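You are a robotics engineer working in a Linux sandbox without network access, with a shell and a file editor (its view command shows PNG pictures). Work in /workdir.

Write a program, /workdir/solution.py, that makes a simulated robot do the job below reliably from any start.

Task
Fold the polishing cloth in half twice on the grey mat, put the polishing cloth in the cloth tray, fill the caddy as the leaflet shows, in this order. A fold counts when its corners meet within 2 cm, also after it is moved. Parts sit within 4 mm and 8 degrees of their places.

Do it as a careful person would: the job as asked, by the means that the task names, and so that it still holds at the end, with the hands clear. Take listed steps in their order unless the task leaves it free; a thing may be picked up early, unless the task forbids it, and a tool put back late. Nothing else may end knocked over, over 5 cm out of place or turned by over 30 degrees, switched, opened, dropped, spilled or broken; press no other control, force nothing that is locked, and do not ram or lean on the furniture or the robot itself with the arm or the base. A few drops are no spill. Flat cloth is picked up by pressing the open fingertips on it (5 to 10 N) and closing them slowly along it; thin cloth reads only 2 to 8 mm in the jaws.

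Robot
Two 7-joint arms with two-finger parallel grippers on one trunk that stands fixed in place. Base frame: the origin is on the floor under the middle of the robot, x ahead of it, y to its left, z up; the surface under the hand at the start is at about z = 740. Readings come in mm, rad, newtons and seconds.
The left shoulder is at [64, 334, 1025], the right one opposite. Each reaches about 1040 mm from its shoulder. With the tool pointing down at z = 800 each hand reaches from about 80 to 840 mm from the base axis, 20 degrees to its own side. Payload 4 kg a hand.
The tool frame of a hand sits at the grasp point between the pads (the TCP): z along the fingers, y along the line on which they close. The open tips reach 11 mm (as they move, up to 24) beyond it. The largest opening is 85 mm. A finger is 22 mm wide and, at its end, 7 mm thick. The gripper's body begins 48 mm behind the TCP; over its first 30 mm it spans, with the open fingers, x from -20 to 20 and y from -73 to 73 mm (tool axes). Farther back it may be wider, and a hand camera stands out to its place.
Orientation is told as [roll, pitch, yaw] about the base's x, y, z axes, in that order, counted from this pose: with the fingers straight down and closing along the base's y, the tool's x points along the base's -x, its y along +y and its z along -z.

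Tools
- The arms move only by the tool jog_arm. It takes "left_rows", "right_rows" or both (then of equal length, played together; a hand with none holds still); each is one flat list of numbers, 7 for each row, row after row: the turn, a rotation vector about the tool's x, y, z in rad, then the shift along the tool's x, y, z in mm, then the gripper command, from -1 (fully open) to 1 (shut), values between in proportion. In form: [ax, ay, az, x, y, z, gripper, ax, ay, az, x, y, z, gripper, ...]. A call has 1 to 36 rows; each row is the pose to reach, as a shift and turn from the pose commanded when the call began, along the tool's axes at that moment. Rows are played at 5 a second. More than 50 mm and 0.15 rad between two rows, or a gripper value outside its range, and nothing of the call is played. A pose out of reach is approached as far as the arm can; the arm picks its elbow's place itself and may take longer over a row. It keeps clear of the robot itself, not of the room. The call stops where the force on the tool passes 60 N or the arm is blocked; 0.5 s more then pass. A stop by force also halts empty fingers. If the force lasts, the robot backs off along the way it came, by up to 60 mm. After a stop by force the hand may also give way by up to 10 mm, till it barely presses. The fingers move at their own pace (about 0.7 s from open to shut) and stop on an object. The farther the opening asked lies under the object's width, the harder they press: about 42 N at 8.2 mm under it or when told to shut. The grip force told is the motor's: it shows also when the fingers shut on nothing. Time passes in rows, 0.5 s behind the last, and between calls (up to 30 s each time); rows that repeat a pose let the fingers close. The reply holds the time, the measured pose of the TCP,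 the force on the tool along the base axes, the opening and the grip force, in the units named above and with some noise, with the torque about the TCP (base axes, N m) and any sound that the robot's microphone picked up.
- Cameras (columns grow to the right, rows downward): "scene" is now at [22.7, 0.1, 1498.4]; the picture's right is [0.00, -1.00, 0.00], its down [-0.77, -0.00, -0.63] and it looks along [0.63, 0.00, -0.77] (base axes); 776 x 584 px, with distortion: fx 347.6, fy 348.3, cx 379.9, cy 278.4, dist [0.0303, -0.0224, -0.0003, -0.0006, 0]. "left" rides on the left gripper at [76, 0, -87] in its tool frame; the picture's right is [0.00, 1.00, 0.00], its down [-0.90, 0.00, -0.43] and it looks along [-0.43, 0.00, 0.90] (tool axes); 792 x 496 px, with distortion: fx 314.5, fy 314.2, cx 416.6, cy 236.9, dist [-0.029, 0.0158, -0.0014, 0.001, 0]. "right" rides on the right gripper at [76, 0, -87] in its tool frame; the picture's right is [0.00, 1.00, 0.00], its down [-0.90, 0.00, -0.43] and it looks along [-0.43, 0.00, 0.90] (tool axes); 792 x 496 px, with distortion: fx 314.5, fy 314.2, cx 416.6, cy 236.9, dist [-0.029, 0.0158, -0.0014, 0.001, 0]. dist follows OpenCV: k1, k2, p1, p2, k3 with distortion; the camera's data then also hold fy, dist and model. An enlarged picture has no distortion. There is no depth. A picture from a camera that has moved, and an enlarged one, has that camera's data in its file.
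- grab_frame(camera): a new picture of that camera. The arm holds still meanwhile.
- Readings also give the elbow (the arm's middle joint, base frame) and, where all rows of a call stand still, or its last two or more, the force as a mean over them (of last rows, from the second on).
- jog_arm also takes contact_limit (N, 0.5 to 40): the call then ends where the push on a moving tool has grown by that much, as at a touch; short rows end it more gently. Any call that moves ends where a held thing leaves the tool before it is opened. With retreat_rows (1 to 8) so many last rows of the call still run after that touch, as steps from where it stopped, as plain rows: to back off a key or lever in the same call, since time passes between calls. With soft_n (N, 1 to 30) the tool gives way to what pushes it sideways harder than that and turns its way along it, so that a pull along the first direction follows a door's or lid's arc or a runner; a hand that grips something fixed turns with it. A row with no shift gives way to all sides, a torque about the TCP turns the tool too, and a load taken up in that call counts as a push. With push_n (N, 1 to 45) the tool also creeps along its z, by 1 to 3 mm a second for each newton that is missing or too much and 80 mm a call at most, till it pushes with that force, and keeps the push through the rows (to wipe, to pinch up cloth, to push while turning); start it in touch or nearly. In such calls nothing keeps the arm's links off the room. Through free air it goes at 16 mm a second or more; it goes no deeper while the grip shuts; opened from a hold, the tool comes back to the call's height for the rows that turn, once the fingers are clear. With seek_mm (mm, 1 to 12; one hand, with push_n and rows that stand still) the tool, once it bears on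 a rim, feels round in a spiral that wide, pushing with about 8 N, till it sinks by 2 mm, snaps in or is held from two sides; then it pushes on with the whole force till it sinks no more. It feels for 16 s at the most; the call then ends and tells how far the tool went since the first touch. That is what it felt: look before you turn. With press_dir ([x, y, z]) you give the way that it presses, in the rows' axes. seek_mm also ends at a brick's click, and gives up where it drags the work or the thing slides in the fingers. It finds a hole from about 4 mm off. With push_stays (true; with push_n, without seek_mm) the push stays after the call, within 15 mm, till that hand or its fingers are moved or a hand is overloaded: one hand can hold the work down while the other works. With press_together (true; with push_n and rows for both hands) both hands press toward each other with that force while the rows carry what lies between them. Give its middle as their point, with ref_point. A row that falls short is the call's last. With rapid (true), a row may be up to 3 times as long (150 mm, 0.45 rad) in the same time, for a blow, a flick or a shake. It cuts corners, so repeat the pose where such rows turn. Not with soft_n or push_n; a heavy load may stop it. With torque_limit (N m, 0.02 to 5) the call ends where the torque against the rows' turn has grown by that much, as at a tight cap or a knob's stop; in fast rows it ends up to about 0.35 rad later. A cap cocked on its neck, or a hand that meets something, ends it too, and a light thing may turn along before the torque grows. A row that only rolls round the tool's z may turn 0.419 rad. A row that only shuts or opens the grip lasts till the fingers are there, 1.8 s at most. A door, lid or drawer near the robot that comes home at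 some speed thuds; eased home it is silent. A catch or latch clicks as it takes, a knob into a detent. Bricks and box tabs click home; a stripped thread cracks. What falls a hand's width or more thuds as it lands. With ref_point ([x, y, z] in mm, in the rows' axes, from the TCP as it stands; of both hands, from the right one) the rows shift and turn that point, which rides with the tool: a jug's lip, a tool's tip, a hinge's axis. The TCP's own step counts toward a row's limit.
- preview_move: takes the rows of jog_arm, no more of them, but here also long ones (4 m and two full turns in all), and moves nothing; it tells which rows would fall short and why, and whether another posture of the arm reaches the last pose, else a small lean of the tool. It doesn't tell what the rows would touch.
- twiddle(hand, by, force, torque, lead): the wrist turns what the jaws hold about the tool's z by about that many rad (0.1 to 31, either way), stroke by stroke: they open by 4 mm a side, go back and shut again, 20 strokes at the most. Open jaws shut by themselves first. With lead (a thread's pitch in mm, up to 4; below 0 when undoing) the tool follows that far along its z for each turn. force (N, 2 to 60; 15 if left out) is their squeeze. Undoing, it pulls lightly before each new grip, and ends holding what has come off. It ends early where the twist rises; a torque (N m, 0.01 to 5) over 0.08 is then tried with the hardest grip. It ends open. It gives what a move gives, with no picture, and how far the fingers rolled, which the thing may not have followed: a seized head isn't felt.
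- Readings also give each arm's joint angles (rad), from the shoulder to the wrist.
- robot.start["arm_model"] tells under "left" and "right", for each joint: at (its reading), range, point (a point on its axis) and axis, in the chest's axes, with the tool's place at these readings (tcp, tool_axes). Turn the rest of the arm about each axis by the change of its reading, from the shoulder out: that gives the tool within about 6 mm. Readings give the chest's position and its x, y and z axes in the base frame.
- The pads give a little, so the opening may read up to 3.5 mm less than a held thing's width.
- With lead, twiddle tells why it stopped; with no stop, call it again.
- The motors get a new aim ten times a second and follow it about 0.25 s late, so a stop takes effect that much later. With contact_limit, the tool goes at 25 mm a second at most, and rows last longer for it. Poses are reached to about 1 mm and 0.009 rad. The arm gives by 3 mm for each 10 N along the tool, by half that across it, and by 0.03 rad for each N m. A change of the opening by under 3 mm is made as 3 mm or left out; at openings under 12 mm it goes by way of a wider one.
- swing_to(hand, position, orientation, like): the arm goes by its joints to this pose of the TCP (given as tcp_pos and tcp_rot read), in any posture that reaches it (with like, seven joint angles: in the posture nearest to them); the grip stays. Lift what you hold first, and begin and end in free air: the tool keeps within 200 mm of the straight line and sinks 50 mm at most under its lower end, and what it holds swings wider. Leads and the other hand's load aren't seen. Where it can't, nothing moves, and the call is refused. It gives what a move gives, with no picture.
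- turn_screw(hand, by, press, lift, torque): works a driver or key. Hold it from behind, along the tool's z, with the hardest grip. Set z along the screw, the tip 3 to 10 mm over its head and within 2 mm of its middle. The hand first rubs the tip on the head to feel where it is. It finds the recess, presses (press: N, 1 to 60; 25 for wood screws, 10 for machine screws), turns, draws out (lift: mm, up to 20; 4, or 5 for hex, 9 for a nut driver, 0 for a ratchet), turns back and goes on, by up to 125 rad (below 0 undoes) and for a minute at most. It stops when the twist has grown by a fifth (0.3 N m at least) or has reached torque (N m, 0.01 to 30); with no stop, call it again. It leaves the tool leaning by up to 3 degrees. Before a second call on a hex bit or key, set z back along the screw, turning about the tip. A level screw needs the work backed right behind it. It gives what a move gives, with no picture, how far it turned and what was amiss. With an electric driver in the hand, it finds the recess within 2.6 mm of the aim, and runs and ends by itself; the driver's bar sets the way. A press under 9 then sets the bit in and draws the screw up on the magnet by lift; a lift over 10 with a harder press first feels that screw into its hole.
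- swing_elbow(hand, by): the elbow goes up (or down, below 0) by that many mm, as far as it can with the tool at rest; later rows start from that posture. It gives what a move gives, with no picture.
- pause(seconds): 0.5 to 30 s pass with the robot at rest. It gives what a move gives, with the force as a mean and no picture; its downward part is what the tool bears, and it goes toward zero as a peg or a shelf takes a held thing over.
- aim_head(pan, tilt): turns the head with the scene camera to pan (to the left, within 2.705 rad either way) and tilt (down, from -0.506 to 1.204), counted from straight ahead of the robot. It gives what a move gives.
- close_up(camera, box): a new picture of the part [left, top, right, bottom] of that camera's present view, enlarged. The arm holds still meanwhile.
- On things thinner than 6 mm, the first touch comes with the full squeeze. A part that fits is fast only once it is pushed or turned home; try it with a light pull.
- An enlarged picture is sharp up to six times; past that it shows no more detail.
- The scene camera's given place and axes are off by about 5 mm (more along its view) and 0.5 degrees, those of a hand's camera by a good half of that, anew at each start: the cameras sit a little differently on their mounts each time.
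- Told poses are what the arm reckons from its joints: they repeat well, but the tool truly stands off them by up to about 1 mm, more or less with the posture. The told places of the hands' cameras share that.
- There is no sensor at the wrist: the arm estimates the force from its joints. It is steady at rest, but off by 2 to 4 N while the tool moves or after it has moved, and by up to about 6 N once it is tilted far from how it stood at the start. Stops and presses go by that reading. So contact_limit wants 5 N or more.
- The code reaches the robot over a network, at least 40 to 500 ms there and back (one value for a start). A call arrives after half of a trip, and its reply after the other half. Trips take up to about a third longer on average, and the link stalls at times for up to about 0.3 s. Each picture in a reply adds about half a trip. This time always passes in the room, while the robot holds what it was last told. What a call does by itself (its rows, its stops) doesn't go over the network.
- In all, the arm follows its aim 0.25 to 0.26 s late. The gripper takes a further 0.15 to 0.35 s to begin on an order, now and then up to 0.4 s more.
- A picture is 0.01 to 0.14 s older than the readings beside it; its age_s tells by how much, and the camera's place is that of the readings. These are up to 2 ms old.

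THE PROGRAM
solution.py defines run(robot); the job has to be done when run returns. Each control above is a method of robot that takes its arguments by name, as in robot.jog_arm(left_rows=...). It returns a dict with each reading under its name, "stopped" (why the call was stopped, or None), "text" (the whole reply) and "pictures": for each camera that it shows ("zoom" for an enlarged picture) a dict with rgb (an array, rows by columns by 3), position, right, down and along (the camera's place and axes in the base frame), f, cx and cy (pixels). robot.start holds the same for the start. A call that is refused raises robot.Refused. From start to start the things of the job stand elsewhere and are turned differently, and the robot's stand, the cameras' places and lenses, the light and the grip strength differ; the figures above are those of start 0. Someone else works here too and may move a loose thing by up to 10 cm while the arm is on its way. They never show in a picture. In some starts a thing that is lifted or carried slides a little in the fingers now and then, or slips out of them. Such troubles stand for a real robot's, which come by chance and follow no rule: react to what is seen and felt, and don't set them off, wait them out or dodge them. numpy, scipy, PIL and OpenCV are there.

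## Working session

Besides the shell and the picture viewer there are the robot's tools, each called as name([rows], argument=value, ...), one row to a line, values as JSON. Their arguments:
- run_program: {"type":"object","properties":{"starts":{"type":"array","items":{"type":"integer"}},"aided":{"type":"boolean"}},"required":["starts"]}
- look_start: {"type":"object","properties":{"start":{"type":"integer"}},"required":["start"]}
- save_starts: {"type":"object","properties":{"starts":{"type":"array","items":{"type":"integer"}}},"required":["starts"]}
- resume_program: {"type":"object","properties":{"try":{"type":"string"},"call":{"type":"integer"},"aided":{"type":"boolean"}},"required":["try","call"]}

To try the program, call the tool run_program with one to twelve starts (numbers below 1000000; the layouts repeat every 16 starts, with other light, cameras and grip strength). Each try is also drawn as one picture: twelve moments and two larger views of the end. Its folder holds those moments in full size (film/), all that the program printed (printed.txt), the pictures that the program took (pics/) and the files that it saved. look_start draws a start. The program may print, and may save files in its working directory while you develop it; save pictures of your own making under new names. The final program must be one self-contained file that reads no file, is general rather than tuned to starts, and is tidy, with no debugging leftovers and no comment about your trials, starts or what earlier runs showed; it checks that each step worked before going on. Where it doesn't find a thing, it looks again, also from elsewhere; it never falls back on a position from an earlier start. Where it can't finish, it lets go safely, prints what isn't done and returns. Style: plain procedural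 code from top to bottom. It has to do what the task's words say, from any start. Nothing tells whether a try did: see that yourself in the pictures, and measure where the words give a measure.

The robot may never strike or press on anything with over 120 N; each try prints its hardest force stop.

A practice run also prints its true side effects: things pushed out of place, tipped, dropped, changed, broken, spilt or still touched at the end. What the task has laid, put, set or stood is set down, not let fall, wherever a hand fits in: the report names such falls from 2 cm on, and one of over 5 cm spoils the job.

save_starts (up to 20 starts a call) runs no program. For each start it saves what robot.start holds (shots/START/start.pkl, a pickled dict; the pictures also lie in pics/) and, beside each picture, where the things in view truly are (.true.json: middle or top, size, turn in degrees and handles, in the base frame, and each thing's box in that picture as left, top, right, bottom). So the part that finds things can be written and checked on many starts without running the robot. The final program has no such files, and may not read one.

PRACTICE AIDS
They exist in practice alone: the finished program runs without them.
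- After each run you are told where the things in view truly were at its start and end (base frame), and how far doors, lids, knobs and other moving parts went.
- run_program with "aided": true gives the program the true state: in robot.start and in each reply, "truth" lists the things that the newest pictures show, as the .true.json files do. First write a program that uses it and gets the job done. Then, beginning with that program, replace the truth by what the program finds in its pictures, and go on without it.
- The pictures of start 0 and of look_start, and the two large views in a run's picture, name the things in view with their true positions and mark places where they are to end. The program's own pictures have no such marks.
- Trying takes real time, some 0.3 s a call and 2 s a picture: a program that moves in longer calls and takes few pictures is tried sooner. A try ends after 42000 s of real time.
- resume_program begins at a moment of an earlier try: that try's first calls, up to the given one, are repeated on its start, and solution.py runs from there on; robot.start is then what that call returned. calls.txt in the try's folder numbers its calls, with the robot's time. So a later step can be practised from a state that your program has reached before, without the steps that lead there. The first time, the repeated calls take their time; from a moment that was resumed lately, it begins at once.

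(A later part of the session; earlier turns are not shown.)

```bash
cd /workdir; cat src/a_core.py
```

```text
"""Fold the polishing cloth twice, lay it in the tray, then fill the cleaning caddy.

Lengths are in mm, angles in rad, places in the robot's base frame.
"""
import cv2
import numpy as np
from scipy import ndimage
from scipy.fft import irfft2, rfft2
from scipy.optimize import least_squares, minimize
from scipy.spatial.distance import cdist
from scipy.spatial.transform import Rotation

HANDS = ("left", "right")
SIDE = {"left": 1, "right": -1}
OTHER = {"left": "right", "right": "left"}
X, Y, Z = np.eye(3)
TOOL_DOWN = np.diag([-1.0, 1.0, -1.0])
TABLE = 740.0
OPEN = 85.0

SHOULDER = {"left": np.array([60.0, 332.0, 1025.0]), "right": np.array([60.0, -332.0, 1025.0])}
UPPER_ARM, FOREARM, WRIST_TO_TCP = 421.0, 314.5, 309.5
JOINT_SIGN = {"left": np.array([-1, 1, 1, 1, 1, 1, 1]), "right": np.array([1, 1, -1, 1, -1, 1, -1])}
JOINT_LIMIT = np.array([3.054, 2.199, 3.054, 2.53, 3.054, 2.042, 3.054])

MAT = (690, 910)
TRAY = (230, 22)
LEAFLET = 420
CLOTH = 315
CADDY = (204, 58, 28)
COLOURS = {"teal": (187, 19, 0.17), "red": (9, 16, 0.55), "green": (135, 32, 0.2), "yellow": (48, 14, 0.38), "blue": (209, 13, 0.33)}
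# In the leaflet's order. Shapes are rings (height, radius) from the foot up; a hole is (place along the caddy, diameter).
PARTS = {
    "cleaner bottle": {
        "colour": "teal", "width": 34, "squeeze": 28, "middle": 44, "grip": 72, "slope": 0, "label": True,
        "hole": (76, 35.6),
        "shape": [("colour", [(0, 17), (28, 17)]), ("unsure", [(28, 17), (68, 17)]), ("colour", [(68, 17), (76, 17), (82, 11)]),
                  ("white", [(82, 9.5), (97, 9.5), (112, 6.5)])]},
    "dust blower": {
        "colour": "red", "width": 50, "squeeze": 40, "middle": 57, "grip": 59, "slope": 0.2, "label": False,
        "hole": (18, 29.6),
        "shape": [("black", [(0, 14), (26, 14)]),
                  ("colour", [(26, 14), (33, 20), (44, 24), (57, 25), (70, 24.5), (81, 21), (89, 13)]),
                  ("black", [(89, 9), (98, 4)]), ("black", [(98, 4), (128, 2)])]},
    "swab tube": {
        "colour": "green", "width": 24, "squeeze": 19, "middle": 42, "grip": 72, "slope": 0, "label": True,
        "hole": (-38, 24.6),
        "shape": [("colour", [(0, 11.5), (30, 11.5)]), ("white", [(30, 11.5), (61, 11.5)]), ("colour", [(61, 11.5), (68, 11.5)]),
                  ("colour", [(68, 12.5), (83, 12.5)])]},
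    "lens brush": {
        "colour": "yellow", "width": 17, "squeeze": 9, "middle": 42, "grip": 64, "slope": 0, "label": False,
        "hole": (-84, 19),
        "shape": [("colour", [(0, 8.6), (84, 8.6)]), ("unsure", [(84, 6), (98, 6)]), ("black", [(98, 6), (115, 7.5), (125, 5)])]},
}
HOLE_DEPTH = 23

state = {}


class Failed(Exception):
    """A step did not work out."""


def need(condition, trouble):
    if not condition:
        raise Failed(trouble)


# ---------------------------------------------------------------- geometry

def vec(*values):
    return np.array(values, float)


def norm(v):
    return float(np.linalg.norm(v))


def unit(v):
    return np.asarray(v, float) / (norm(v) + 1e-12)


def level(p, z=0.0):
    return vec(p[0], p[1], z)


def heading(angle):
    return vec(np.cos(angle), np.sin(angle), 0)


def bearing(v):
    return float(np.arctan2(v[1], v[0]))


def wrap(angle):
    return (angle + np.pi) % (2 * np.pi) - np.pi


def spin(axis, angle):
    return Rotation.from_rotvec(unit(axis) * angle).as_matrix()


def turn_between(first, second):
    return Rotation.from_matrix(second @ first.T).as_rotvec()


def upright(camera_side):
    """The tool straight down, with its camera on the given side."""
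    x = unit(level(camera_side))
    return np.column_stack([x, np.cross(-Z, x), -Z])


def pointed(R, toward, angle):
    """The tool tipped so that its fingers point more toward a level direction."""
    return spin(np.cross(-Z, level(toward)), angle) @ R


def tip_length(gap):
    """How far the fingertips reach beyond the TCP at this opening."""
    return 24 - 57.15 + np.sqrt(57.15 ** 2 - (gap / 2 - 6.2) ** 2)


def tips_at(p, R, gap=0.0):
    """The waypoint that has the middle of the fingertips at p."""
    return p - tip_length(gap) * R[:, 2], R, gap


# ---------------------------------------------------------------- arms

def pose(hand):
    now = state["now"]
    R = Rotation.from_euler("xyz", now[hand + "_tcp_rot"]).as_matrix() @ TOOL_DOWN
    return np.array(now[hand + "_tcp_pos"], float), R


def tips(hand):
    p, R = pose(hand)
    return p + tip_length(state["gap"][hand]) * R[:, 2]


def width(hand):
    return state["now"][hand + "_gripper_width"]


def joints(hand):
    return np.array(state["now"][hand + "_joint angles"])


def move(ways, step=40.0, hold=0, **options):
    """Play each hand's waypoints (place, rotation, opening; None keeps it) in straight lines.

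    Returns whether the hands got there.
    """
    ways = {hand: way if isinstance(way, list) else [way] for hand, way in ways.items()}
    last = {hand: (*state["aim"][hand], state["gap"][hand]) for hand in ways}
    rows = {hand: [] for hand in ways}
    for goals in zip(*ways.values()):
        count, legs = 1, {}
        for hand, goal in zip(ways, goals):
            goal = (*goal, None, None)
            p, R, gap = (old if new is None else new for old, new in zip(last[hand], goal))
            turn = Rotation.from_matrix(last[hand][1].T @ R).as_rotvec()
            count = max(count, int(np.ceil(max(norm(p - last[hand][0]) / step, norm(turn) / 0.145))))
            legs[hand] = (*last[hand][:2], p - last[hand][0], turn, gap)
            last[hand] = (p, R, gap)
        for hand, (p, R, shift, turn, gap) in legs.items():
            rows[hand] += [(p + shift * k, R @ Rotation.from_rotvec(turn * k).as_matrix(), gap)
                           for k in np.arange(1, count + 1) / count]
    rows = {hand: played + played[-1:] * hold for hand, played in rows.items()}
    while rows[hand]:
        count = safe_rows(rows.get("right", []), 92)
        if count == 0:
            if joints("right")[5] > 0.25 and elbow_strayed("right") > 25:
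                state["now"] = state["robot"].swing_elbow(hand="right", by=150)
            count = safe_rows(rows["right"], 92) or min(safe_rows(rows["right"], 62), 4)
            need(count, "the right elbow would come too near the wall")
        lists = {}
        for hand in ways:
            p0, R0 = state["aim"][hand]
            lists[hand + "_rows"] = [
                float(number) for p, R, gap in rows[hand][:count]
                for number in (*Rotation.from_matrix(R0.T @ R).as_rotvec(), *R0.T @ (p - p0), 1 - 2 * gap / OPEN)]
        state["now"] = now = state["robot"].jog_arm(**lists, **options)
        arrived = not now["stopped"] and "out of reach" not in now["text"]
        for hand in ways:
            p, R, state["gap"][hand] = rows[hand][:count][-1]
            state["aim"][hand] = (p, R) if arrived and "push_n" not in options else pose(hand)
            del rows[hand][:count]
        if not arrived:
            return False
    return True


def arm_at(hand, angles):
    """The tool's place and rotation, the joints' places and their axes at these joint angles."""
    model, R, shift, points, axes = state["arms"][hand], np.eye(3), state["now"]["chest position"], [], []
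    for at, point, axis, angle in zip(model["at"], model["point"], model["axis"], angles):
        points.append(R @ point + shift)
        axes.append(R @ axis)
        turn = spin(axes[-1], angle - at)
        R, shift = turn @ R, turn @ (shift - points[-1]) + points[-1]
    return R @ model["tcp"] + shift, R @ np.transpose(model["tool_axes"]), np.array(points), np.array(axes)


def elbow_strayed(hand):
    """How far the elbow is from its highest place."""
    return norm(state["now"][hand + "_elbow"] - posture(hand, *state["aim"][hand])[1])


def safe_rows(rows, margin):
    """How many of these rows the right arm can play, by the least joint motion, before its elbow nears the wall."""
    angles, wall = joints("right"), state.get("wall", -490)
    first = arm_at("right", angles)[2][3, 1]
    for count, (p, R, _) in enumerate(rows[:36]):
        for _ in range(3):
            at, turned, points, axes = arm_at("right", angles)
            slopes = np.hstack([np.cross(axes, at - points) / 1000, axes]).T
            angles = angles + np.linalg.lstsq(slopes, np.append((p - at) / 1000, turn_between(turned, R)), rcond=0.01)[0]
        if points[3, 1] < min(np.clip(posture("right", p, R)[1][1] - 20, wall + 62, wall + margin), max(first - 2, wall + 56)):
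            return count
    return 36


def swing(hand, p, R):
    """Go by the joints to a pose in free air, ending with the elbow up."""
    rot = Rotation.from_matrix(R @ TOOL_DOWN).as_euler("xyz")
    state["now"] = now = state["robot"].swing_to(hand=hand, position=[float(v) for v in p], orientation=list(map(float, rot)),
                                                 like=[float(v) for v in posture(hand, p, R)[0]])
    state["aim"][hand] = pose(hand)
    need(not now["stopped"], f"the {hand} arm was stopped on its way")


def posture(hand, p, R):
    """Joint angles, elbow place and room to the arm's limits (rad) at a pose, with the elbow up."""
    wrist, shoulder = p - WRIST_TO_TCP * R[:, 2], SHOULDER[hand]
    span, line = norm(wrist - shoulder), unit(wrist - shoulder)
    hinge = unit(np.cross(Z, line))
    along = min((UPPER_ARM ** 2 - FOREARM ** 2 + span ** 2) / (2 * span), UPPER_ARM)
    upper = along * line + np.sqrt(UPPER_ARM ** 2 - along ** 2) * np.cross(line, hinge)
    fore = unit(wrist - shoulder - upper)
    M = np.array([np.cross(hinge, fore), hinge, fore]) @ R @ np.diag([-1.0, -1.0, 1.0])
    angles = vec(bearing(line), np.arctan2(upper @ unit(level(line)), upper[2]), 0, np.arccos(np.clip(fore @ unit(upper), -1, 1)),
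                 np.arctan2(M[1, 2], M[0, 2]), np.arccos(np.clip(M[2, 2], -1, 1)), np.arctan2(M[2, 1], -M[2, 0]))
    room = min(*(JOINT_LIMIT - np.abs(angles)), angles[3] - 0.1, angles[5] - 0.2)
    return angles * JOINT_SIGN[hand], shoulder + upper, room
```

```bash
cd /workdir; cat src/e_paths.py src/x_run.py src/z_dev.py
```

```text
# ---------------------------------------------------------------- keeping clear

def hand_spheres(gap):
    """The hand and wrist as balls (x, y, z, radius) in the tool's frame; the fingertips come first."""
    reach, half = tip_length(gap), gap / 2
    pairs = [(5, half + 3.5, reach - 6, 6), (-5, half + 3.5, reach - 6, 6), (0, half + 5, reach - 22, 12),
             (0, half + 14, reach - 45, 16), (0, 31 + half / 2, -62, 21), (0, 14, -68, 20), (58, 28, -168, 30)]
    single = [(0, 0, -118, 40), (0, 0, -160, 46), (0, 0, -205, 46), (0, 0, -255, 48), (80, 0, -98, 30), (55, 0, -130, 26)]
    return np.array([(x, side * y, z, r) for x, y, z, r in pairs for side in (1, -1)] + single)


def part_spheres(name, foot, axis):
    heights, radii = np.array([ring for _, profile in PARTS[name]["shape"] for ring in profile]).T
    along = np.linspace(8, heights[-1] - 6, 9)
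    return np.column_stack([foot + along[:, None] * axis, np.interp(along, heights, radii) + 1])


def caddy_spheres(middle, angle):
    points = np.array([(x, y, -14) for x in np.linspace(-88, 88, 11) for y in (-15, 0, 15)])
    return np.column_stack([middle + points @ spin(Z, angle).T, np.full(len(points), 16)])


def hole(name):
    """The middle of the floor of the part's hole."""
    middle, angle = state["caddy"]
    return middle + PARTS[name]["hole"][0] * heading(angle) - HOLE_DEPTH * Z


def obstacles(*without):
    """The leaflet, the caddy and the parts as balls."""
    left, right = state["leaflet"]
    back = np.cross(unit(left - right), Z)
    spheres = [[(*(left + (right - left) * k + (17 + 0.5 * z) * back + z * Z), 18)
                for k in np.linspace(0.035, 0.965, 14) for z in range(15, 260, 30)]]
    if "caddy" not in without:
        spheres.append(caddy_spheres(*state["caddy"]))
    spheres += [part_spheres(name, *place) for name, place in state["parts"].items() if name not in without]
    spheres += [part_spheres(name, hole(name), Z) for name in state["seated"] if name not in without]
    return np.vstack(spheres)


def distance(spheres, others):
    return float(np.min(cdist(spheres[:, :3], others[:, :3]) - spheres[:, 3:] - others[:, 3]))


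def elbow_room(hand, p, R):
    """How far the elbow keeps from the wall, toward which it drifts when the wrist is nearly straight."""
    angles, elbow, _ = posture(hand, p, R)
    return elbow[1] - state["wall"] - 58 - 200 * max(0.62 - angles[5], 0)


def clearance(hand, p, R, gap, others, load=None, spare=0.08):
    """How far the arm and its load keep from the room; far below zero where it can't reach."""
    _, elbow, room = posture(hand, p, R)
    if room < spare:
        return -100 + 100 * room
    own = hand_spheres(gap) if load is None else np.vstack([hand_spheres(gap), load])
    own[:, :3] = p + own[:, :3] @ R.T
    arm = np.column_stack([np.linspace(p - WRIST_TO_TCP * R[:, 2], elbow, 4), np.full(4, 58)])
    above = np.min(own[6:20, 2] - own[6:20, 3]) - TABLE
    own = np.vstack([own, arm])
    return min(distance(own, others), np.min(own[:, 1] - own[:, 3]) - state["wall"], above, elbow_room(hand, p, R))


def open_air(hand, p, R, height):
    """A place for the hand, near p, that is high and well away from the wall and the leaflet."""
    wrist_side = max(WRIST_TO_TCP * R[1, 2] - 70, 0)
    spot = vec(min(p[0], state["front"] + 300), max(p[1], state["wall"] + 200 + wrist_side), height)
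    shifts = sorted((vec(x, y, 0) for x in range(-400, 401, 25) for y in (0, 50, 100)), key=norm)
    return next((spot + shift for shift in shifts if posture(hand, spot + shift, R)[2] > 0.2), spot)


def go(hand, p, R, gap, others, load):
    """Go to a pose by the lowest way that is clear."""
    p0, R0 = state["aim"][hand]
    turn, spare = turn_between(R0, R), 0.08 if posture(hand, p0, R0)[2] > 0.08 else -1

    def clear(way):
        poses = [(a + (b - a) * k, Rotation.from_rotvec(turn * (s + (t - s) * k)).as_matrix() @ R0)
                 for (a, s), (b, t) in zip([(p0, 0)] + way, way) for k in np.linspace(0, 1, 2 + int(norm(b - a) / 25))]
        return min(clearance(hand, *at, gap, others, load, spare) for at in poses)

    wanted = min(15, *(clearance(hand, *at, gap, others, load, spare) for at in ((p0, R0), (p, R)))) - 2
    ways = [[(level(p0, max(p0[2], z)), 0), (level(p, max(p[2], z)), 1)] for z in (0, max(p0[2], p[2]), 900, 940, 980)]
    for z in (900, 990):
        first, last = open_air(hand, p0, R0, max(p0[2], z)), open_air(hand, p, R, max(p[2], z))
        ways += [[(last, 1)], [(first, 0), (last, 1)], [(level(p0, first[2]), 0), (first, 0), (last, 1), (level(p, last[2]), 1)]]
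    best = (-np.inf, None)
    for way in ways:
        best = max(best, (clear(way + [(p, 1)]), way), key=lambda option: option[0])
        if best[0] > wanted:
            break
    note('go', p, best[0], wanted, [w[0] for w in best[1]]) #dbg
    need(best[0] > min(wanted, 0) - 5, f"there is no clear way for the {hand} hand")
    way = [(a, Rotation.from_rotvec(turn * s).as_matrix() @ R0, gap) for a, s in best[1] if min(norm(a - p0), norm(a - p)) > 1]
    need(move({hand: way + [(p, R, gap)]}, step=45 if load is None else 30, hold=1), f"the {hand} hand was stopped on its way")


def travel(hand, p, R, gap, carried=None):
    """Go to a pose round whatever is in the way; large turns are made high up, by the joints."""
    others, load = obstacles(carried), state["load"] if carried else None
    p0, R0 = state["aim"][hand]
    wound = abs(posture(hand, p, R)[0][6] - joints(hand)[6]) > 2.2
    if elbow_strayed(hand) > 70 or wound or norm(turn_between(R0, R)) > 0.75:
        height = 1010 if carried else 970
        if p0[2] < height - 5 or p0[1] < state["wall"] + 160:
            go(hand, open_air(hand, p0, R0, height), R0, state["gap"][hand], others, load)
        try:
            swing(hand, open_air(hand, p, R, max(height, p[2])), R)
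        except state["robot"].Refused:
            swing(hand, vec(430, SIDE[hand] * 250, 1030), upright(X))
            swing(hand, open_air(hand, p, R, max(height, p[2])), R)
    go(hand, p, R, gap, others, load)


def park(hand, carried=None):
    """Take the hand to where it hides nothing of the mat from the head."""
    p = vec(215, -320, 1000) if hand == "right" else vec(300, 420, 1000)
    if norm(state["aim"][hand][0] - p) > 10:
        travel(hand, p, upright(X), state["gap"][hand], carried)


# ---------------------------------------------------------------- the job

def note_start(robot):
    """Take in the first readings."""
    start = robot.start
    state.update(robot=robot, now=start, arms=start["arm_model"], gap=dict.fromkeys(HANDS, OPEN), held=None, pinching={},
                 parts={}, seated=set(), tried=[], cameras={}, fix=dict.fromkeys((*HANDS, "scene"), np.zeros(6)))
    state["aim"], state["caddy shift"] = {hand: pose(hand) for hand in HANDS}, np.zeros(3)
    for hand in HANDS:
        view, (p, R) = view_of(start["pictures"][hand]), pose(hand)
        state["cameras"][hand] = dict(view, place=R.T @ (view["place"] - p), axes=view["axes"] @ R)


def get_ready():
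    """Bring the arms into a known posture, find the things and tune the cameras to the arms."""
    robot = state["robot"]
    robot.aim_head(pan=0, tilt=0.9)
    state["cameras"]["scene"] = view_of(robot.grab_frame(camera="scene")["pictures"]["scene"])
    move({"left": (vec(400, 300, 1020),), "right": (vec(430, -230, 1020),)})
    swing("left", vec(300, 420, 1000), upright(X))
    swing("right", vec(380, -260, 1000), upright(X))
    move({"right": (vec(215, -320, 1000),)}, hold=1)
    view = look("scene", vec(560, -60, TABLE), 480)
    tray = find_tray(view)
    need(tray is not None, "the tray is not to be seen")
    state["tray"], state["tray turn"] = tray
    find_bounds(view, tray[0])
    note('bounds', state['front'], state['wall'], *state['leaflet']) #dbg
    survey()
    calibrate()


def calibrate():
    """Tune the hand cameras on the fingers, then the head's on where they see the tray and the caddy."""
    for _ in range(3):
        before = state["tray"], state["caddy"][0]
        R = pointed(upright(X), X, 0.5)
        travel("left", before[0] + vec(-105, 0, 220), R, OPEN)
        travel("right", vec(before[1][0] - 40, max(before[1][1], state["wall"] + 150), 950), R, OPEN)
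        tuned = [calibrate_hand_camera(hand) for hand in HANDS]
        close = find_tray(look("left", before[0], 175)), find_caddy(look("right", before[1], 130))
        for hand in HANDS:
            park(hand)
        view = look("scene", (before[0] + before[1]) / 2, 380)
        seen = find_tray(view), find_caddy(view)
        need(seen[0] and seen[1], "the tray or the caddy is not to be seen")
        state["tray"], state["caddy"] = seen[0][0], seen[1]
        if all(tuned) and all(close) and all(norm(a[0] - b) < 4 for a, b in zip(seen, before)):
            break
    else:
        raise Failed("the cameras can't be tuned")
    true, pixels = np.array([place for place, _ in close]), project(view, np.array([place for place, _ in seen]))
    doubt = vec(3, 3, 6, 0.005, 0.005, 0.005)
    state["fix"]["scene"] = doubt * least_squares(
        lambda q: np.append((project(corrected(view, q * doubt), true) - pixels) * 2, q), np.zeros(6)).x
    state["tray"], state["caddy"] = true[0], close[1]
    find_bounds(corrected(view, state["fix"]["scene"]), true[0])
    note('calib', true, state['fix']['scene'][:3], state['fix']['scene'][3:] * 1000, state['front'], state['wall']) #dbg


def succeeds(step, /, *arguments, **options):
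    """Whether a step runs through without a mishap."""
    try:
        step(*arguments, **options)
    except (Failed, state["robot"].Refused) as trouble:
        note('FAILED', step.__name__, trouble) #dbg
        state["trouble"] = str(trouble)
        return False
    return True


def put_back():
    """Set the held part down on a free place of the mat."""
    name, foot, _ = state["held"]
    p, R = pose("right")
    move({"right": (p + 30 * Z,)}, step=15)
    drop = min(np.min(state["load"][:, :3] @ R[2] - state["load"][:, 3]), foot @ R[2])
    poses = [(level(spot - turned @ foot, TABLE - drop), turned)
             for spot in free_spots(name, lambda place: True)[:6] for turned in (spin(Z, k * np.pi / 4) @ R for k in range(8))]
    set_down(name, *best_pose(poses, width("right") + 15, obstacles(), R, 70)[1:])


def free_hands():
    """After a mishap: set down what is held, open the jaws and lift the hands."""
    for hand in HANDS:
        state["aim"][hand] = pose(hand)
    if state["held"] and holds(state["held"][0]) and not succeeds(put_back) and state["held"]:
        move({"right": (level(pose("right")[0], TABLE),)}, step=10, contact_limit=6)
        state["aim"]["right"] = pose("right")
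        let_go()
    state["held"] = None
    if state["pinching"]:
        places = {hand: tips(hand) - state["origin"] for hand in state["pinching"]}
        ways = {hand: kept_clear(spot(max(ahead, min(up, 220)), left * (0.7 if up > 150 else 1), min(up, 35)), state["aim"][hand][1])
                for hand, (ahead, left, up) in places.items()}
        succeeds(move, ways, step=20, contact_limit=10)
        release(*places)
    for hand in HANDS:
        p, R = state["aim"][hand]
        if p[2] < 860:
            move({hand: [(p + 2 * Z, None, min(width(hand) + 15, OPEN)), (p + 2 * Z,), (p + 90 * Z,)]}, step=20)


def attempt(step, *arguments, tries=4):
    """Do a step, starting it afresh after a mishap."""
    for _ in range(tries):
        if succeeds(step, *arguments):
            return
        succeeds(free_hands)
    raise Failed(state["trouble"])


def fill_caddy():
    """Put the parts into their holes in the leaflet's order, looking after each at what is in."""
    for _ in range(8):
        survey()
        missing = [name for name in PARTS if name not in state["seated"]]
        if not missing:
            return
        fill_hole(missing[0])
    raise Failed(f"the {missing[0]} won't stay in its hole")


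def run(robot):
    note_start(robot)
    steps = [("find the things", get_ready, 3), ("fold the cloth twice and put it in the tray", fold_cloth, 7),
             ("put the caddy back", return_caddy, 3), ("fill the caddy", fill_caddy, 12)]
    while steps and succeeds(attempt, steps[0][1], tries=steps[0][2]):
        del steps[0]
    if steps:
        print(f"Stopped because {state['trouble']}. Not done: {'; '.join(title for title, _, _ in steps)}.")
        if "origin" in state:
            succeeds(return_caddy)
            succeeds(free_hands)
    else:
        print("The cloth lies folded twice in the tray and the caddy is filled.")
    for hand in HANDS:
        if "leaflet" in state and "caddy" in state:
            succeeds(park, hand)


# ---- dev only
import os, re, sys, pickle, time, traceback
say = print
LOG = []
def note(*a):
    def f(x):
        if isinstance(x, np.ndarray): return str(np.round(x, 2 if x.size and abs(x).max() < 7 else 0).tolist()).replace('.0,', ',').replace('.0]', ']').replace(' ', '')
        if isinstance(x, (float, np.floating)): return f'{x:.2f}'
        return str(x)
    with open('out.txt', 'a') as o: o.write(' '.join(f(x) for x in a) + '\n')
def variant():
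    m = re.search(r'start(\d+)', os.getcwd()); return int(m.group(1)) // 16 if m else None
TRUTH = {}
def true_corners(): return np.array(TRUTH['polishing cloth']['own_corners'])
class Spy:
    def __init__(s, robot):
        s.r = robot; s.start = robot.start; s.Refused = robot.Refused; s.n = 0; s.t0 = time.time(); s.clock = 0
        for t in robot.start.get('truth', []): TRUTH[t['name']] = t
    def __getattr__(s, name):
        def call(**kw):
            who = '<'.join(f.name for f in traceback.extract_stack()[::-1][1:5] if f.name not in ('move', 'look', 'run', '<module>', '<listcomp>'))
            try: r = getattr(s.r, name)(**kw)
            except s.Refused as e: note('REFUSED', name, who, e); raise
            s.n += 1; s.clock = r.get('clock', s.clock)
            for t in r.get('truth') or []: TRUTH[t['name']] = t
            e = dict(n=s.n, name=name, who=who, kw=kw, r={k: v for k, v in r.items() if k != 'pictures'}, aim=dict(state.get('aim', {})))
            e['state'] = pickle.dumps({k: v for k, v in state.items() if k not in ('robot', 'cameras', 'now')})
            for k, p in (r.get('pictures') or {}).items():
                e['pic'] = dict(p, rgb=cv2.imencode('.jpg', np.ascontiguousarray(p['rgb']), [1, 97, cv2.IMWRITE_JPEG_SAMPLING_FACTOR, cv2.IMWRITE_JPEG_SAMPLING_FACTOR_444])[1]); e['fix'] = dict(state.get('fix', {}))
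            with open('log.pkl', 'ab') as o: pickle.dump(e, o)
            t = f'#{s.n} [{s.clock:.0f} {time.time()-s.t0:.0f}] {name[:5]} {who}'
            if 'left_tcp_pos' in r:
                for h in HANDS:
                    if h + '_rows' in kw or kw.get('hand') == h:
                        t += f" |{h[0]} {r[h+'_tcp_pos']} F{np.round(r[h+'_wrist_force']).astype(int).tolist()} w{r[h+'_gripper_width']} e{np.round(r[h+'_elbow']).astype(int).tolist()} j{np.min(JOINT_LIMIT-np.abs(r[h+'_joint angles'])):.2f}"
                ex = [l for l in r['text'].split('\n') if l and not l.startswith(('clock', 'left_', 'right_', 'chest', 'head', 'left joints', 'right joints', 'truth'))]
                t += ' ' + ' '.join(ex)[:260]
            else: t += ' ' + kw.get('camera', '')
            note(t.replace(', ', ','))
            return r
        return call
main_run = globals().get('run')
def run(robot):
    try: (globals().get('experiment') or main_run)(Spy(robot))
    except Exception:
        note(traceback.format_exc()); say(traceback.format_exc()[-600:])
def snap(tag, c, r):
    look('scene', c, r)
    if TRUTH: note('K', tag, true_corners() - state['origin'], TRUTH['polishing cloth']['top_z'] - 740)
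def tag(name):
    if not TRUTH: note('K', name); return
    k = true_corners(); note('K', name, k - state['origin'], TRUTH['polishing cloth']['top_z'] - 740, round(cdist(k, k).max(), 1))
    if name == 'flat':
        far = np.argsort(-k[:, 2] - k[:, 0])
        state['want'] = {s: [max(part, key=lambda i: s * k[i, 1]) for part in (far[:2], far[2:])] for s in (1, -1)}
    if name == 'once': state['want'] = {-1: (state['want'][1][1], state['want'][-1][1])}
    if name == 'tray': say('spread', round(cdist(k, k).max(), 1))
def peeked(hand, corner, side, layers, top, low):
    o = state['origin']; t = ''
    if TRUTH:
        k = true_corners(); w = state['want'][side]; t = ('err', top - k[w[0]], (low - k[w[1]])[:2], 'mem', (corner - k[w[1]])[:2], 'rel', k - k[w[1]], list(map(int, w)), round(cdist(k, k).max()))
    note('P', hand[0], layers, top - o, (low - o)[:2], *t)
    with open('peeks.pkl', 'ab') as f: pickle.dump(dict(n=state['robot'].n, hand=hand, corner=corner, side=side, layers=layers, top=top, low=low, k=true_corners() if TRUTH else None, want=state.get('want', {}).get(side)), f)
```

```bash
cd /workdir; sed -n 1,330p src/g_cloth.py
```

```text
# ---------------------------------------------------------------- room for the cloth

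def spot(ahead, left, up=0.0):
    """A place counted from where the middle of the cloth's near edge is to lie."""
    return state["origin"] + vec(ahead, left, up)


def intrusion(spheres, depth, half_width):
    """How far these balls reach into a patch of the folding area."""
    ahead, left, _ = (spheres[:, :3] - state["origin"]).T
    return np.max(np.minimum(depth - ahead, left + half_width) + spheres[:, 3])


def in_the_way(name, foot, axis, half_width):
    """Whether a part lies in the folding area, or stands where the hand over it would knock it."""
    return intrusion(part_spheres(name, foot, axis), 370, 255 if axis[2] > 0.9 else half_width) > 0


def off_rim(p):
    """How far a place is outside the tray's rim; below zero inside it."""
    return np.abs(level(p - state["tray"]) @ spin(Z, state["tray turn"])).max() - TRAY[0] / 2


def ground(p):
    """The point of the mat, or of the tray's bottom, under a place."""
    return level(p, TABLE + 4 * (off_rim(p) < 0))


def find_tray_again():
    tray = find_tray(look("scene", state["tray"], 330))
    need(tray is not None, "the tray is not to be seen")
    state["tray"], state["tray turn"] = tray


def move_away(name, room, half_width):
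    """Set a part down outside the folding area, with that much room round it."""
    standing = state["parts"][name][1][2] > 0.9 or name != "lens brush"
    goals = [place for p in free_spots(name, lambda p: p[1] < spot(0, -200)[1])
             for place in ([(p, Z)] if standing else [lying(name, *p[:2], turn) for turn in (np.pi, -np.pi / 2)])]
    others = obstacles(name)
    goals = [(foot, axis) for foot, axis in goals if on_mat(foot, 15) and on_mat(foot + 125 * axis, 15)
             and not in_the_way(name, foot, axis, half_width) and distance(part_spheres(name, foot, axis), others) > room]
    _, goal = best_goal(name, goals[:12])
    need(goal, f"there is no place to put the {name}")
    shift_part(name, *goal)


def make_room(half_width):
    """Choose the folding area, to the right of the tray, and move out of it whatever is in the way."""
    for _ in range(8):
        survey()
        find_tray_again()
        edge = state["tray"][1] - TRAY[0] / 2 * (1 + abs(np.sin(state["tray turn"])))
        state["origin"] = vec(np.clip(395, state["front"] + 55, state["front"] + 120), min(edge - 207, state["wall"] + 530), TABLE)
        name = next((name for name, place in state["parts"].items() if in_the_way(name, *place, half_width)), None)
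        middle, angle = state["caddy"]
        caddy = caddy_spheres(middle, angle)
        blocks = intrusion(caddy, 150, 160) > 0
        shifts = sorted((vec(x, -y, 0) for x in range(0, 200, 10) for y in range(0, 160, 10)), key=norm)
        shifts = [shift for patch in [(200, 197)] + [(162, 172)] * bool(blocks) for shift in shifts if intrusion(caddy + [*shift, 0], *patch) < 0]
        if intrusion(caddy, 190, 185) > 0 and shift_caddy(shifts):
            continue
        if name:
            move_away(name, 15, half_width)
        elif blocks and state["parts"]:
            name = min(state["parts"], key=lambda name: distance(part_spheres(name, *state["parts"][name]), caddy))
            move_away(name, 60, half_width)
        else:
            return


def return_caddy():
    """Carry the caddy back if it had to make way for the cloth."""
    for _ in range(3):
        if norm(state["caddy shift"]) > 20:
            survey()
            shift_caddy([-share * state["caddy shift"] for share in (1, 0.8, 0.6)])


# ---------------------------------------------------------------- seeing the cloth

def cloth_outline(centre, radius):
    """The outline of the cloth as the head sees it against the mat, with a point for each mm or so."""
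    view = look("scene", centre, radius)
    cells = grid(state["front"] + np.arange(-2, 520), state["wall"] + np.arange(40, MAT[1] + 40), TABLE + 2)
    yellow = np.pad(evidence(view, "yellow")[1:-1, 1:-1], 1, constant_values=-1)
    if "lens brush" in state["parts"]:
        foot, axis = state["parts"]["lens brush"]
        handle = project(view, foot + rings([(-4, 12), (90, 12)]) @ axes_along(axis).T)
        cv2.fillConvexPoly(yellow, cv2.convexHull(handle.astype(np.int32)), -1)
    mask = cv2.morphologyEx((sample(view, yellow, cells) > 0).astype(np.uint8), cv2.MORPH_CLOSE, np.ones((3, 3)))
    contours = [c for c in cv2.findContours(mask, cv2.RETR_EXTERNAL, cv2.CHAIN_APPROX_NONE)[0] if cv2.contourArea(c) > 3000]
    need(contours, "the cloth is not to be seen")
    columns, rows = max(contours, key=cv2.contourArea)[:, 0].T
    note('truth', true_corners() - state['origin'] if TRUTH else 0) #dbg
    return level(cells[0, 0], TABLE) + np.column_stack([rows, columns, 0 * rows])


def tip_toward(outline, way):
    """The cloth's farthest point that way, and the way into the cloth from there."""
    points = np.roll(outline, -np.argmax(outline @ way), axis=0)
    inward = unit(unit(points[35:70].mean(axis=0) - points[0]) + unit(points[-70:-35].mean(axis=0) - points[0]) - 0.3 * unit(way))
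    return points[0], inward


def corner_toward(outline, way):
    """The cloth's corner that way, and how far in mm it is from a flat, square one."""
    points = np.roll(outline, -np.argmax(outline @ way), axis=0)[:, :2].astype(np.float32)
    lines = [cv2.fitLine(side, cv2.DIST_HUBER, 0, 0.01, 0.01)[:, 0] for side in (points[18:85], points[-85:-18])]
    normals = np.array([(line[1], -line[0]) for line in lines])
    meeting = np.linalg.lstsq(normals, [normal @ line[2:] for normal, line in zip(normals, lines)], rcond=None)[0]
    gaps = np.linalg.norm(points - meeting, axis=1)
    return level(points[gaps.argmin()], TABLE), gaps.min() + 25 * abs(normals[0] @ normals[1])


def near_edge(outline):
    """The cloth's near corners by hand, the ways along that edge (leftward) and off it, and the worst flaw in mm."""
    found = {hand: corner_toward(outline, SIDE[hand] * Y - X) for hand in HANDS}
    corners = {hand: found[hand][0] for hand in HANDS}
    along = unit(corners["left"] - corners["right"])
    flaws = [flaw for _, flaw in found.values()] + [abs(norm(corners["left"] - corners["right"]) - CLOTH) / 2]
    note('edge', *[c - state['origin'] for c in corners.values()], np.array(flaws)) #dbg
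    return corners, along, np.cross(along, Z), max(flaws)


def edge_scores(shade, on_cloth, faint):
    """For each cell, how well a layer's edge runs from there to the last column, with no other edge in the rows beyond it."""
    along, across = np.meshgrid(np.arange(-6, 7), np.arange(-6, 7))
    steps = []
    for slope in (0, -0.4, 0.4, -0.8, 0.8):
        u, w = np.array([across - slope * along, along + slope * across]) / np.hypot(1, slope)
        kernel = u * (np.exp(-u ** 2) - 0.085 * np.exp(-u ** 2 / 6)) * np.exp(-w ** 2 / 12)
        step = cv2.filter2D(shade, -1, 2 * kernel / np.abs(kernel).sum())
        steps.append(np.maximum(step, -0.4 * step) * (1 - 0.3 * abs(slope)))
    edge = np.clip((np.max(steps, axis=0) - faint) / (2 * faint), 0, 1) * on_cloth
    beyond = np.maximum.accumulate((edge * (np.argmax(steps, axis=0) < 3))[::-1])[::-1]
    scores = edge - 0.3 - 0.8 * np.pad(beyond[6:], ((0, 6), (0, 0)))
    for column in range(scores.shape[1] - 2, -1, -1):
        scores[:, column] += np.maximum(scores[:, column + 1], ndimage.maximum_filter1d(scores[:, column + 1], 3) - 0.22)
    return scores


def corner_cells(corner, side, height):
    """Points half a mm apart round a near corner; rows and columns both run into the cloth."""
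    inside = np.arange(-40, 68, 0.5)
    return corner + grid(inside, -side * inside, height)


def is_cloth(view, cells):
    return sample(view, ((np.abs(view["hue"] - 48) < 20) & (view["saturation"] > 0.17)).astype(np.float32), cells) > 0.5


def top_corner(views, corner, side, layers):
    """Where the two edges of the top layer meet, as a steep and a flat view agree on it."""
    cells, rises = corner_cells(corner, side, 3 * layers - 1), np.arange(-4, 6 * layers - 3)
    scores = np.zeros(cells.shape[:2]) - np.abs(rises - 2)[:, None, None]
    for view, faint, weight in zip(views, (0.015, 0.025), (0.6, 1)):
        cloth, pixels = is_cloth(view, cells), project(view, cells)
        need(cloth.mean() > 0.1, "the cloth's corner is not to be seen")
        shade = sample(view, np.log(cv2.GaussianBlur(view["rgb"][..., :2].mean(axis=2, dtype=np.float32), (0, 0), 0.7) + 6), cells)
        shade = np.where(cloth, shade, np.minimum(shade, np.median(shade[cloth]) - 0.5))
        shown = ndimage.maximum_filter(cloth, 3) & np.all((pixels > 2) & (pixels + 3 < view["rgb"].shape[1::-1]), axis=-1)
        wedge = np.where(shown, edge_scores(shade, shown, faint) + edge_scores(shade.T, shown.T, faint).T, -500)
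        sight = cells[108, 108] - view["place"]
        parallax = 2 * sight[:2] * (1, -side) / sight[2]
        scores += [weight * ndimage.shift(ndimage.maximum_filter(wedge, 3), rise * parallax, order=0, cval=-500) for rise in rises]
    rise, row, column = np.unravel_index(np.argmax(scores), scores.shape)
    return cells[row, column] + rises[rise] * Z


def lowest_corner(view, corner, side, top):
    """The corner that shows from under the top one near where it is expected; if none does, it lies hidden."""
    cells, inward = corner_cells(corner, side, 1.5), vec(1, -side, 0)
    cloth = ndimage.binary_opening(is_cloth(view, cells), np.ones((3, 3)))
    labels = ndimage.label(cloth)[0]
    cloth = labels == np.argmax(np.bincount(labels[cloth], minlength=1))
    points = cells[cloth & (cv2.GaussianBlur(cloth.astype(np.float32), (0, 0), 5) < 0.4)]
    covered = unproject(view, project(view, top), corner[2] + 1.5)
    points = points[(np.linalg.norm(points - corner, axis=1) < 22) & (np.linalg.norm(points - covered, axis=1) > 5)]
    if len(points):
        return ground(points[np.argmin(points @ inward)] - 1.5 * inward)
    return corner + inward * np.maximum(inward * (top - corner), 0)


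# ---------------------------------------------------------------- handling the cloth

def slant(hand, inward, forward=0.0):
    """The tool closing along x, with its camera outward and its fingers pointing inward and forward."""
    return pointed(pointed(upright(SIDE[hand] * Y), -SIDE[hand] * Y, inward), X, forward)


def closing_along(hand, way):
    """The tool straight down and closing that way, with its camera outward or away from the robot."""
    side = np.cross(Z, way)
    return upright(side * np.sign(side @ (X + 1.5 * SIDE[hand] * Y)))


def within_reach(hand, place):
    return norm(level(place - SHOULDER[hand])) < 735


def step_aside(*hands):
    """Take the hands up and out to their own sides."""
    ways = {}
    for hand in hands:
        p = state["aim"][hand][0]
        ways[hand] = [(level(p, max(p[2], 860)),), (spot(20, SIDE[hand] * 300, 190), upright(X), 30)]
    need(move(ways, step=48), "a hand was stopped on its way")


def kept_clear(p, R):
    """The waypoint that has the shut fingertips at p, with the tool set more upright if it would touch something."""
    def room(waypoint):
        own = hand_spheres(0)
        own[:, :3] = waypoint[0] + own[:, :3] @ waypoint[1].T
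        return min(distance(own[8:], obstacles()), 12)

    lean = np.cross(R[:, 2], -Z)
    return max((tips_at(p, spin(lean, share * np.arcsin(norm(lean))) @ R) for share in (0, 0.25, 0.5, 0.75, 1)), key=room)


def sweep(grips, layers, tilt):
    """Pin the cloth with one finger and sweep its edge against that finger with the other, which is tilted down a little."""
    press = 2 + 0.8 * (layers > 1)
    above, down, shut = {}, {}, {}
    for hand, (edge, inward, bite) in grips.items():
        R, gap = closing_along(hand, inward), bite + 10 + 2 * layers
        stretch = level(edge + bite * inward - SHOULDER[hand])
        lean = np.clip((norm(stretch) - 705) / 250, 0.15 * (OTHER[hand] in state["pinching"] and R[0, 0] > 0.95), 0.2)
        R = pointed(pointed(R, inward, tilt), R[:, 0], lean * np.sign(stretch @ R[:, 0]))

        def at(opening, height=0):
            up = height - press + 10 * lean + (opening / 2 + 7) * tilt
            return tips_at(ground(edge) + (bite - opening / 2) * inward + up * Z, R, opening)
        above[hand], down[hand] = [at(gap, 100)] * bool(norm(tips(hand) - edge) > 60) + [at(gap, 26)], at(gap)
        shut[hand] = [at(opening) for opening in np.linspace(gap, 0, 7)[1:]]
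    need(move(above, step=48), "a hand was stopped on its way to the cloth")
    move(down, step=6, hold=1, contact_limit=22)
    need(all(tips(hand)[2] < ground(tips(hand))[2] + 14 for hand in grips), "a finger met something on its way to the cloth")
    note('F', *[state['now'][hand + '_wrist_force'][2] for hand in grips]) #dbg
    move(shut, hold=2)
    note('W', layers, *[width(hand) for hand in grips]) #dbg
    state["pinching"].update({hand: bite for hand, (_, _, bite) in grips.items()})


def pinch(grips, layers=1):
    """Take hold of the cloth; a grip is a point of its edge, the way into it and how far in to pin it.

    A hand that gets too little of it tries again with more tilt.
    """
    tilt = 0.012 if layers == 1 else 0.07
    for more, enough in ((0, 1.35), (0.02, 1.35), (0.035, 0.9)):
        sweep(grips, layers, tilt + more)
        grips = {hand: (edge, inward, bite + 3) for hand, (edge, inward, bite) in grips.items() if width(hand) < enough}
        if not grips:
            return
        move({hand: [(state["aim"][hand][0] + 3 * Z, None, 24), (state["aim"][hand][0] + 20 * Z,)] for hand in grips}, step=10)
    raise Failed("the fingers can't get hold of the cloth")


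def release(*hands):
    """Open the fingers a little and draw them up without dragging the cloth."""
    move({hand: (state["aim"][hand][0] + 3 * Z, None, 24) for hand in hands}, hold=1)
    ways = {}
    for hand in hands:
        p, R = state["aim"][hand]
        ways[hand] = [(p + 25 * Z - 8 * level(R[:, 2]), None, 36), (p + 70 * Z - 20 * level(R[:, 2]),)]
        state["pinching"].pop(hand, None)
    move(ways, step=20)


def carry(ways, **options):
    """Move the fingertips that pinch the cloth through these places and rotations."""
    arrived = move({hand: [kept_clear(p, R) for p, R in way] for hand, way in ways.items()}, **options)
    need(all(width(hand) > 0.7 for hand in ways), "the cloth slipped")
    need(arrived or "contact_limit" in options, "a hand was stopped as it carried the cloth")


def carry_abreast(span, way, aside=0.0, **options):
    """Carry the cloth with the hands side by side; the way is a list of (ahead, up, slant)."""
    carry({hand: [(spot(ahead, aside + SIDE[hand] * span / 2, up), slant(hand, inward, inward / 5 + max(spot(ahead, 0)[0] - 680, 0) / 400))
                  for ahead, up, inward in way] for hand in HANDS}, **options)


def lay_out(span, aside=0.0, drag=0.0):
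    """Lay the hanging cloth down away from the robot, so that its lowest part is nearest, and look at it."""
    if span > 330:
        carry_abreast(span, [(-20, 235, 0.5), (40, 175, 0.3), (155, 85, 0.15)], step=30)
        carry_abreast(span - 15, [(190, 62, 0.12)])
    else:
        carry_abreast(span, [(-20 - drag, 298, 0.6), (85 - drag, 205, 0.6), (225 - drag, 80, 0.3), (262, 52, 0.3)], aside, step=30)
    return cloth_outline(spot(110, 0), 230)


def straighten(span, outline, tolerance):
    """Lay the cloth, held by two corners, down anew till its near edge lies straight and centred. Returns its outline or None."""
    aside = 0.0
    for tries in range(3):
        corners, along, _, flaw = near_edge(outline)
        off_centre = (corners["left"] + corners["right"])[1] / 2 - spot(0, 0)[1]
        if flaw < tolerance + 2 * tries and -15 < off_centre < 8 and along[1] > 0.99:
            return outline
        if tries < 2:
            aside = np.clip(aside - off_centre * (flaw < 16), -40, 40)
            carry_abreast(span, [(105, 260, 0.6), (55, 335, 0.6), (-20, 335, 0.6)], aside, hold=4)
            outline = lay_out(span, aside, 55)
    return None


def take_near_side():
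    """Pinch the cloth as it lies: its nearest tip with the right hand, its edge near the leftmost tip with the left."""
    step_aside(*HANDS)
    outline = cloth_outline(spot(150, 40), 400)
    near, inward = tip_toward(outline, -X - 0.5 * Y)
    left = tip_toward(outline, Y)[0]
    along = unit(left - near)
    back = np.cross(along, Z)
    side = outline[np.abs((left - outline) @ along - 55) < 2]
    pinch({"right": (near, inward, 33)})
    carry({"right": [(tips("right") + 8 * Z, pointed(state["aim"]["right"][1], Y - 0.5 * X, 0.3))]})
    pinch({"left": (side[np.argmin(side @ back)], back, 38)})


def hang_taut():
    """Lift the cloth by both grips and draw them apart till it is taut. Returns their distance."""
    span = min(norm(tips("left") - tips("right")), 380)
    carry_abreast(span, [(110, 150, 0.3), (90, 340, 0.6), (-20, 365, 0.6)], hold=1)
    carry_abreast(min(span + 120, 410), [(-20, 365, 0.6)], step=2.2, contact_limit=5)
```

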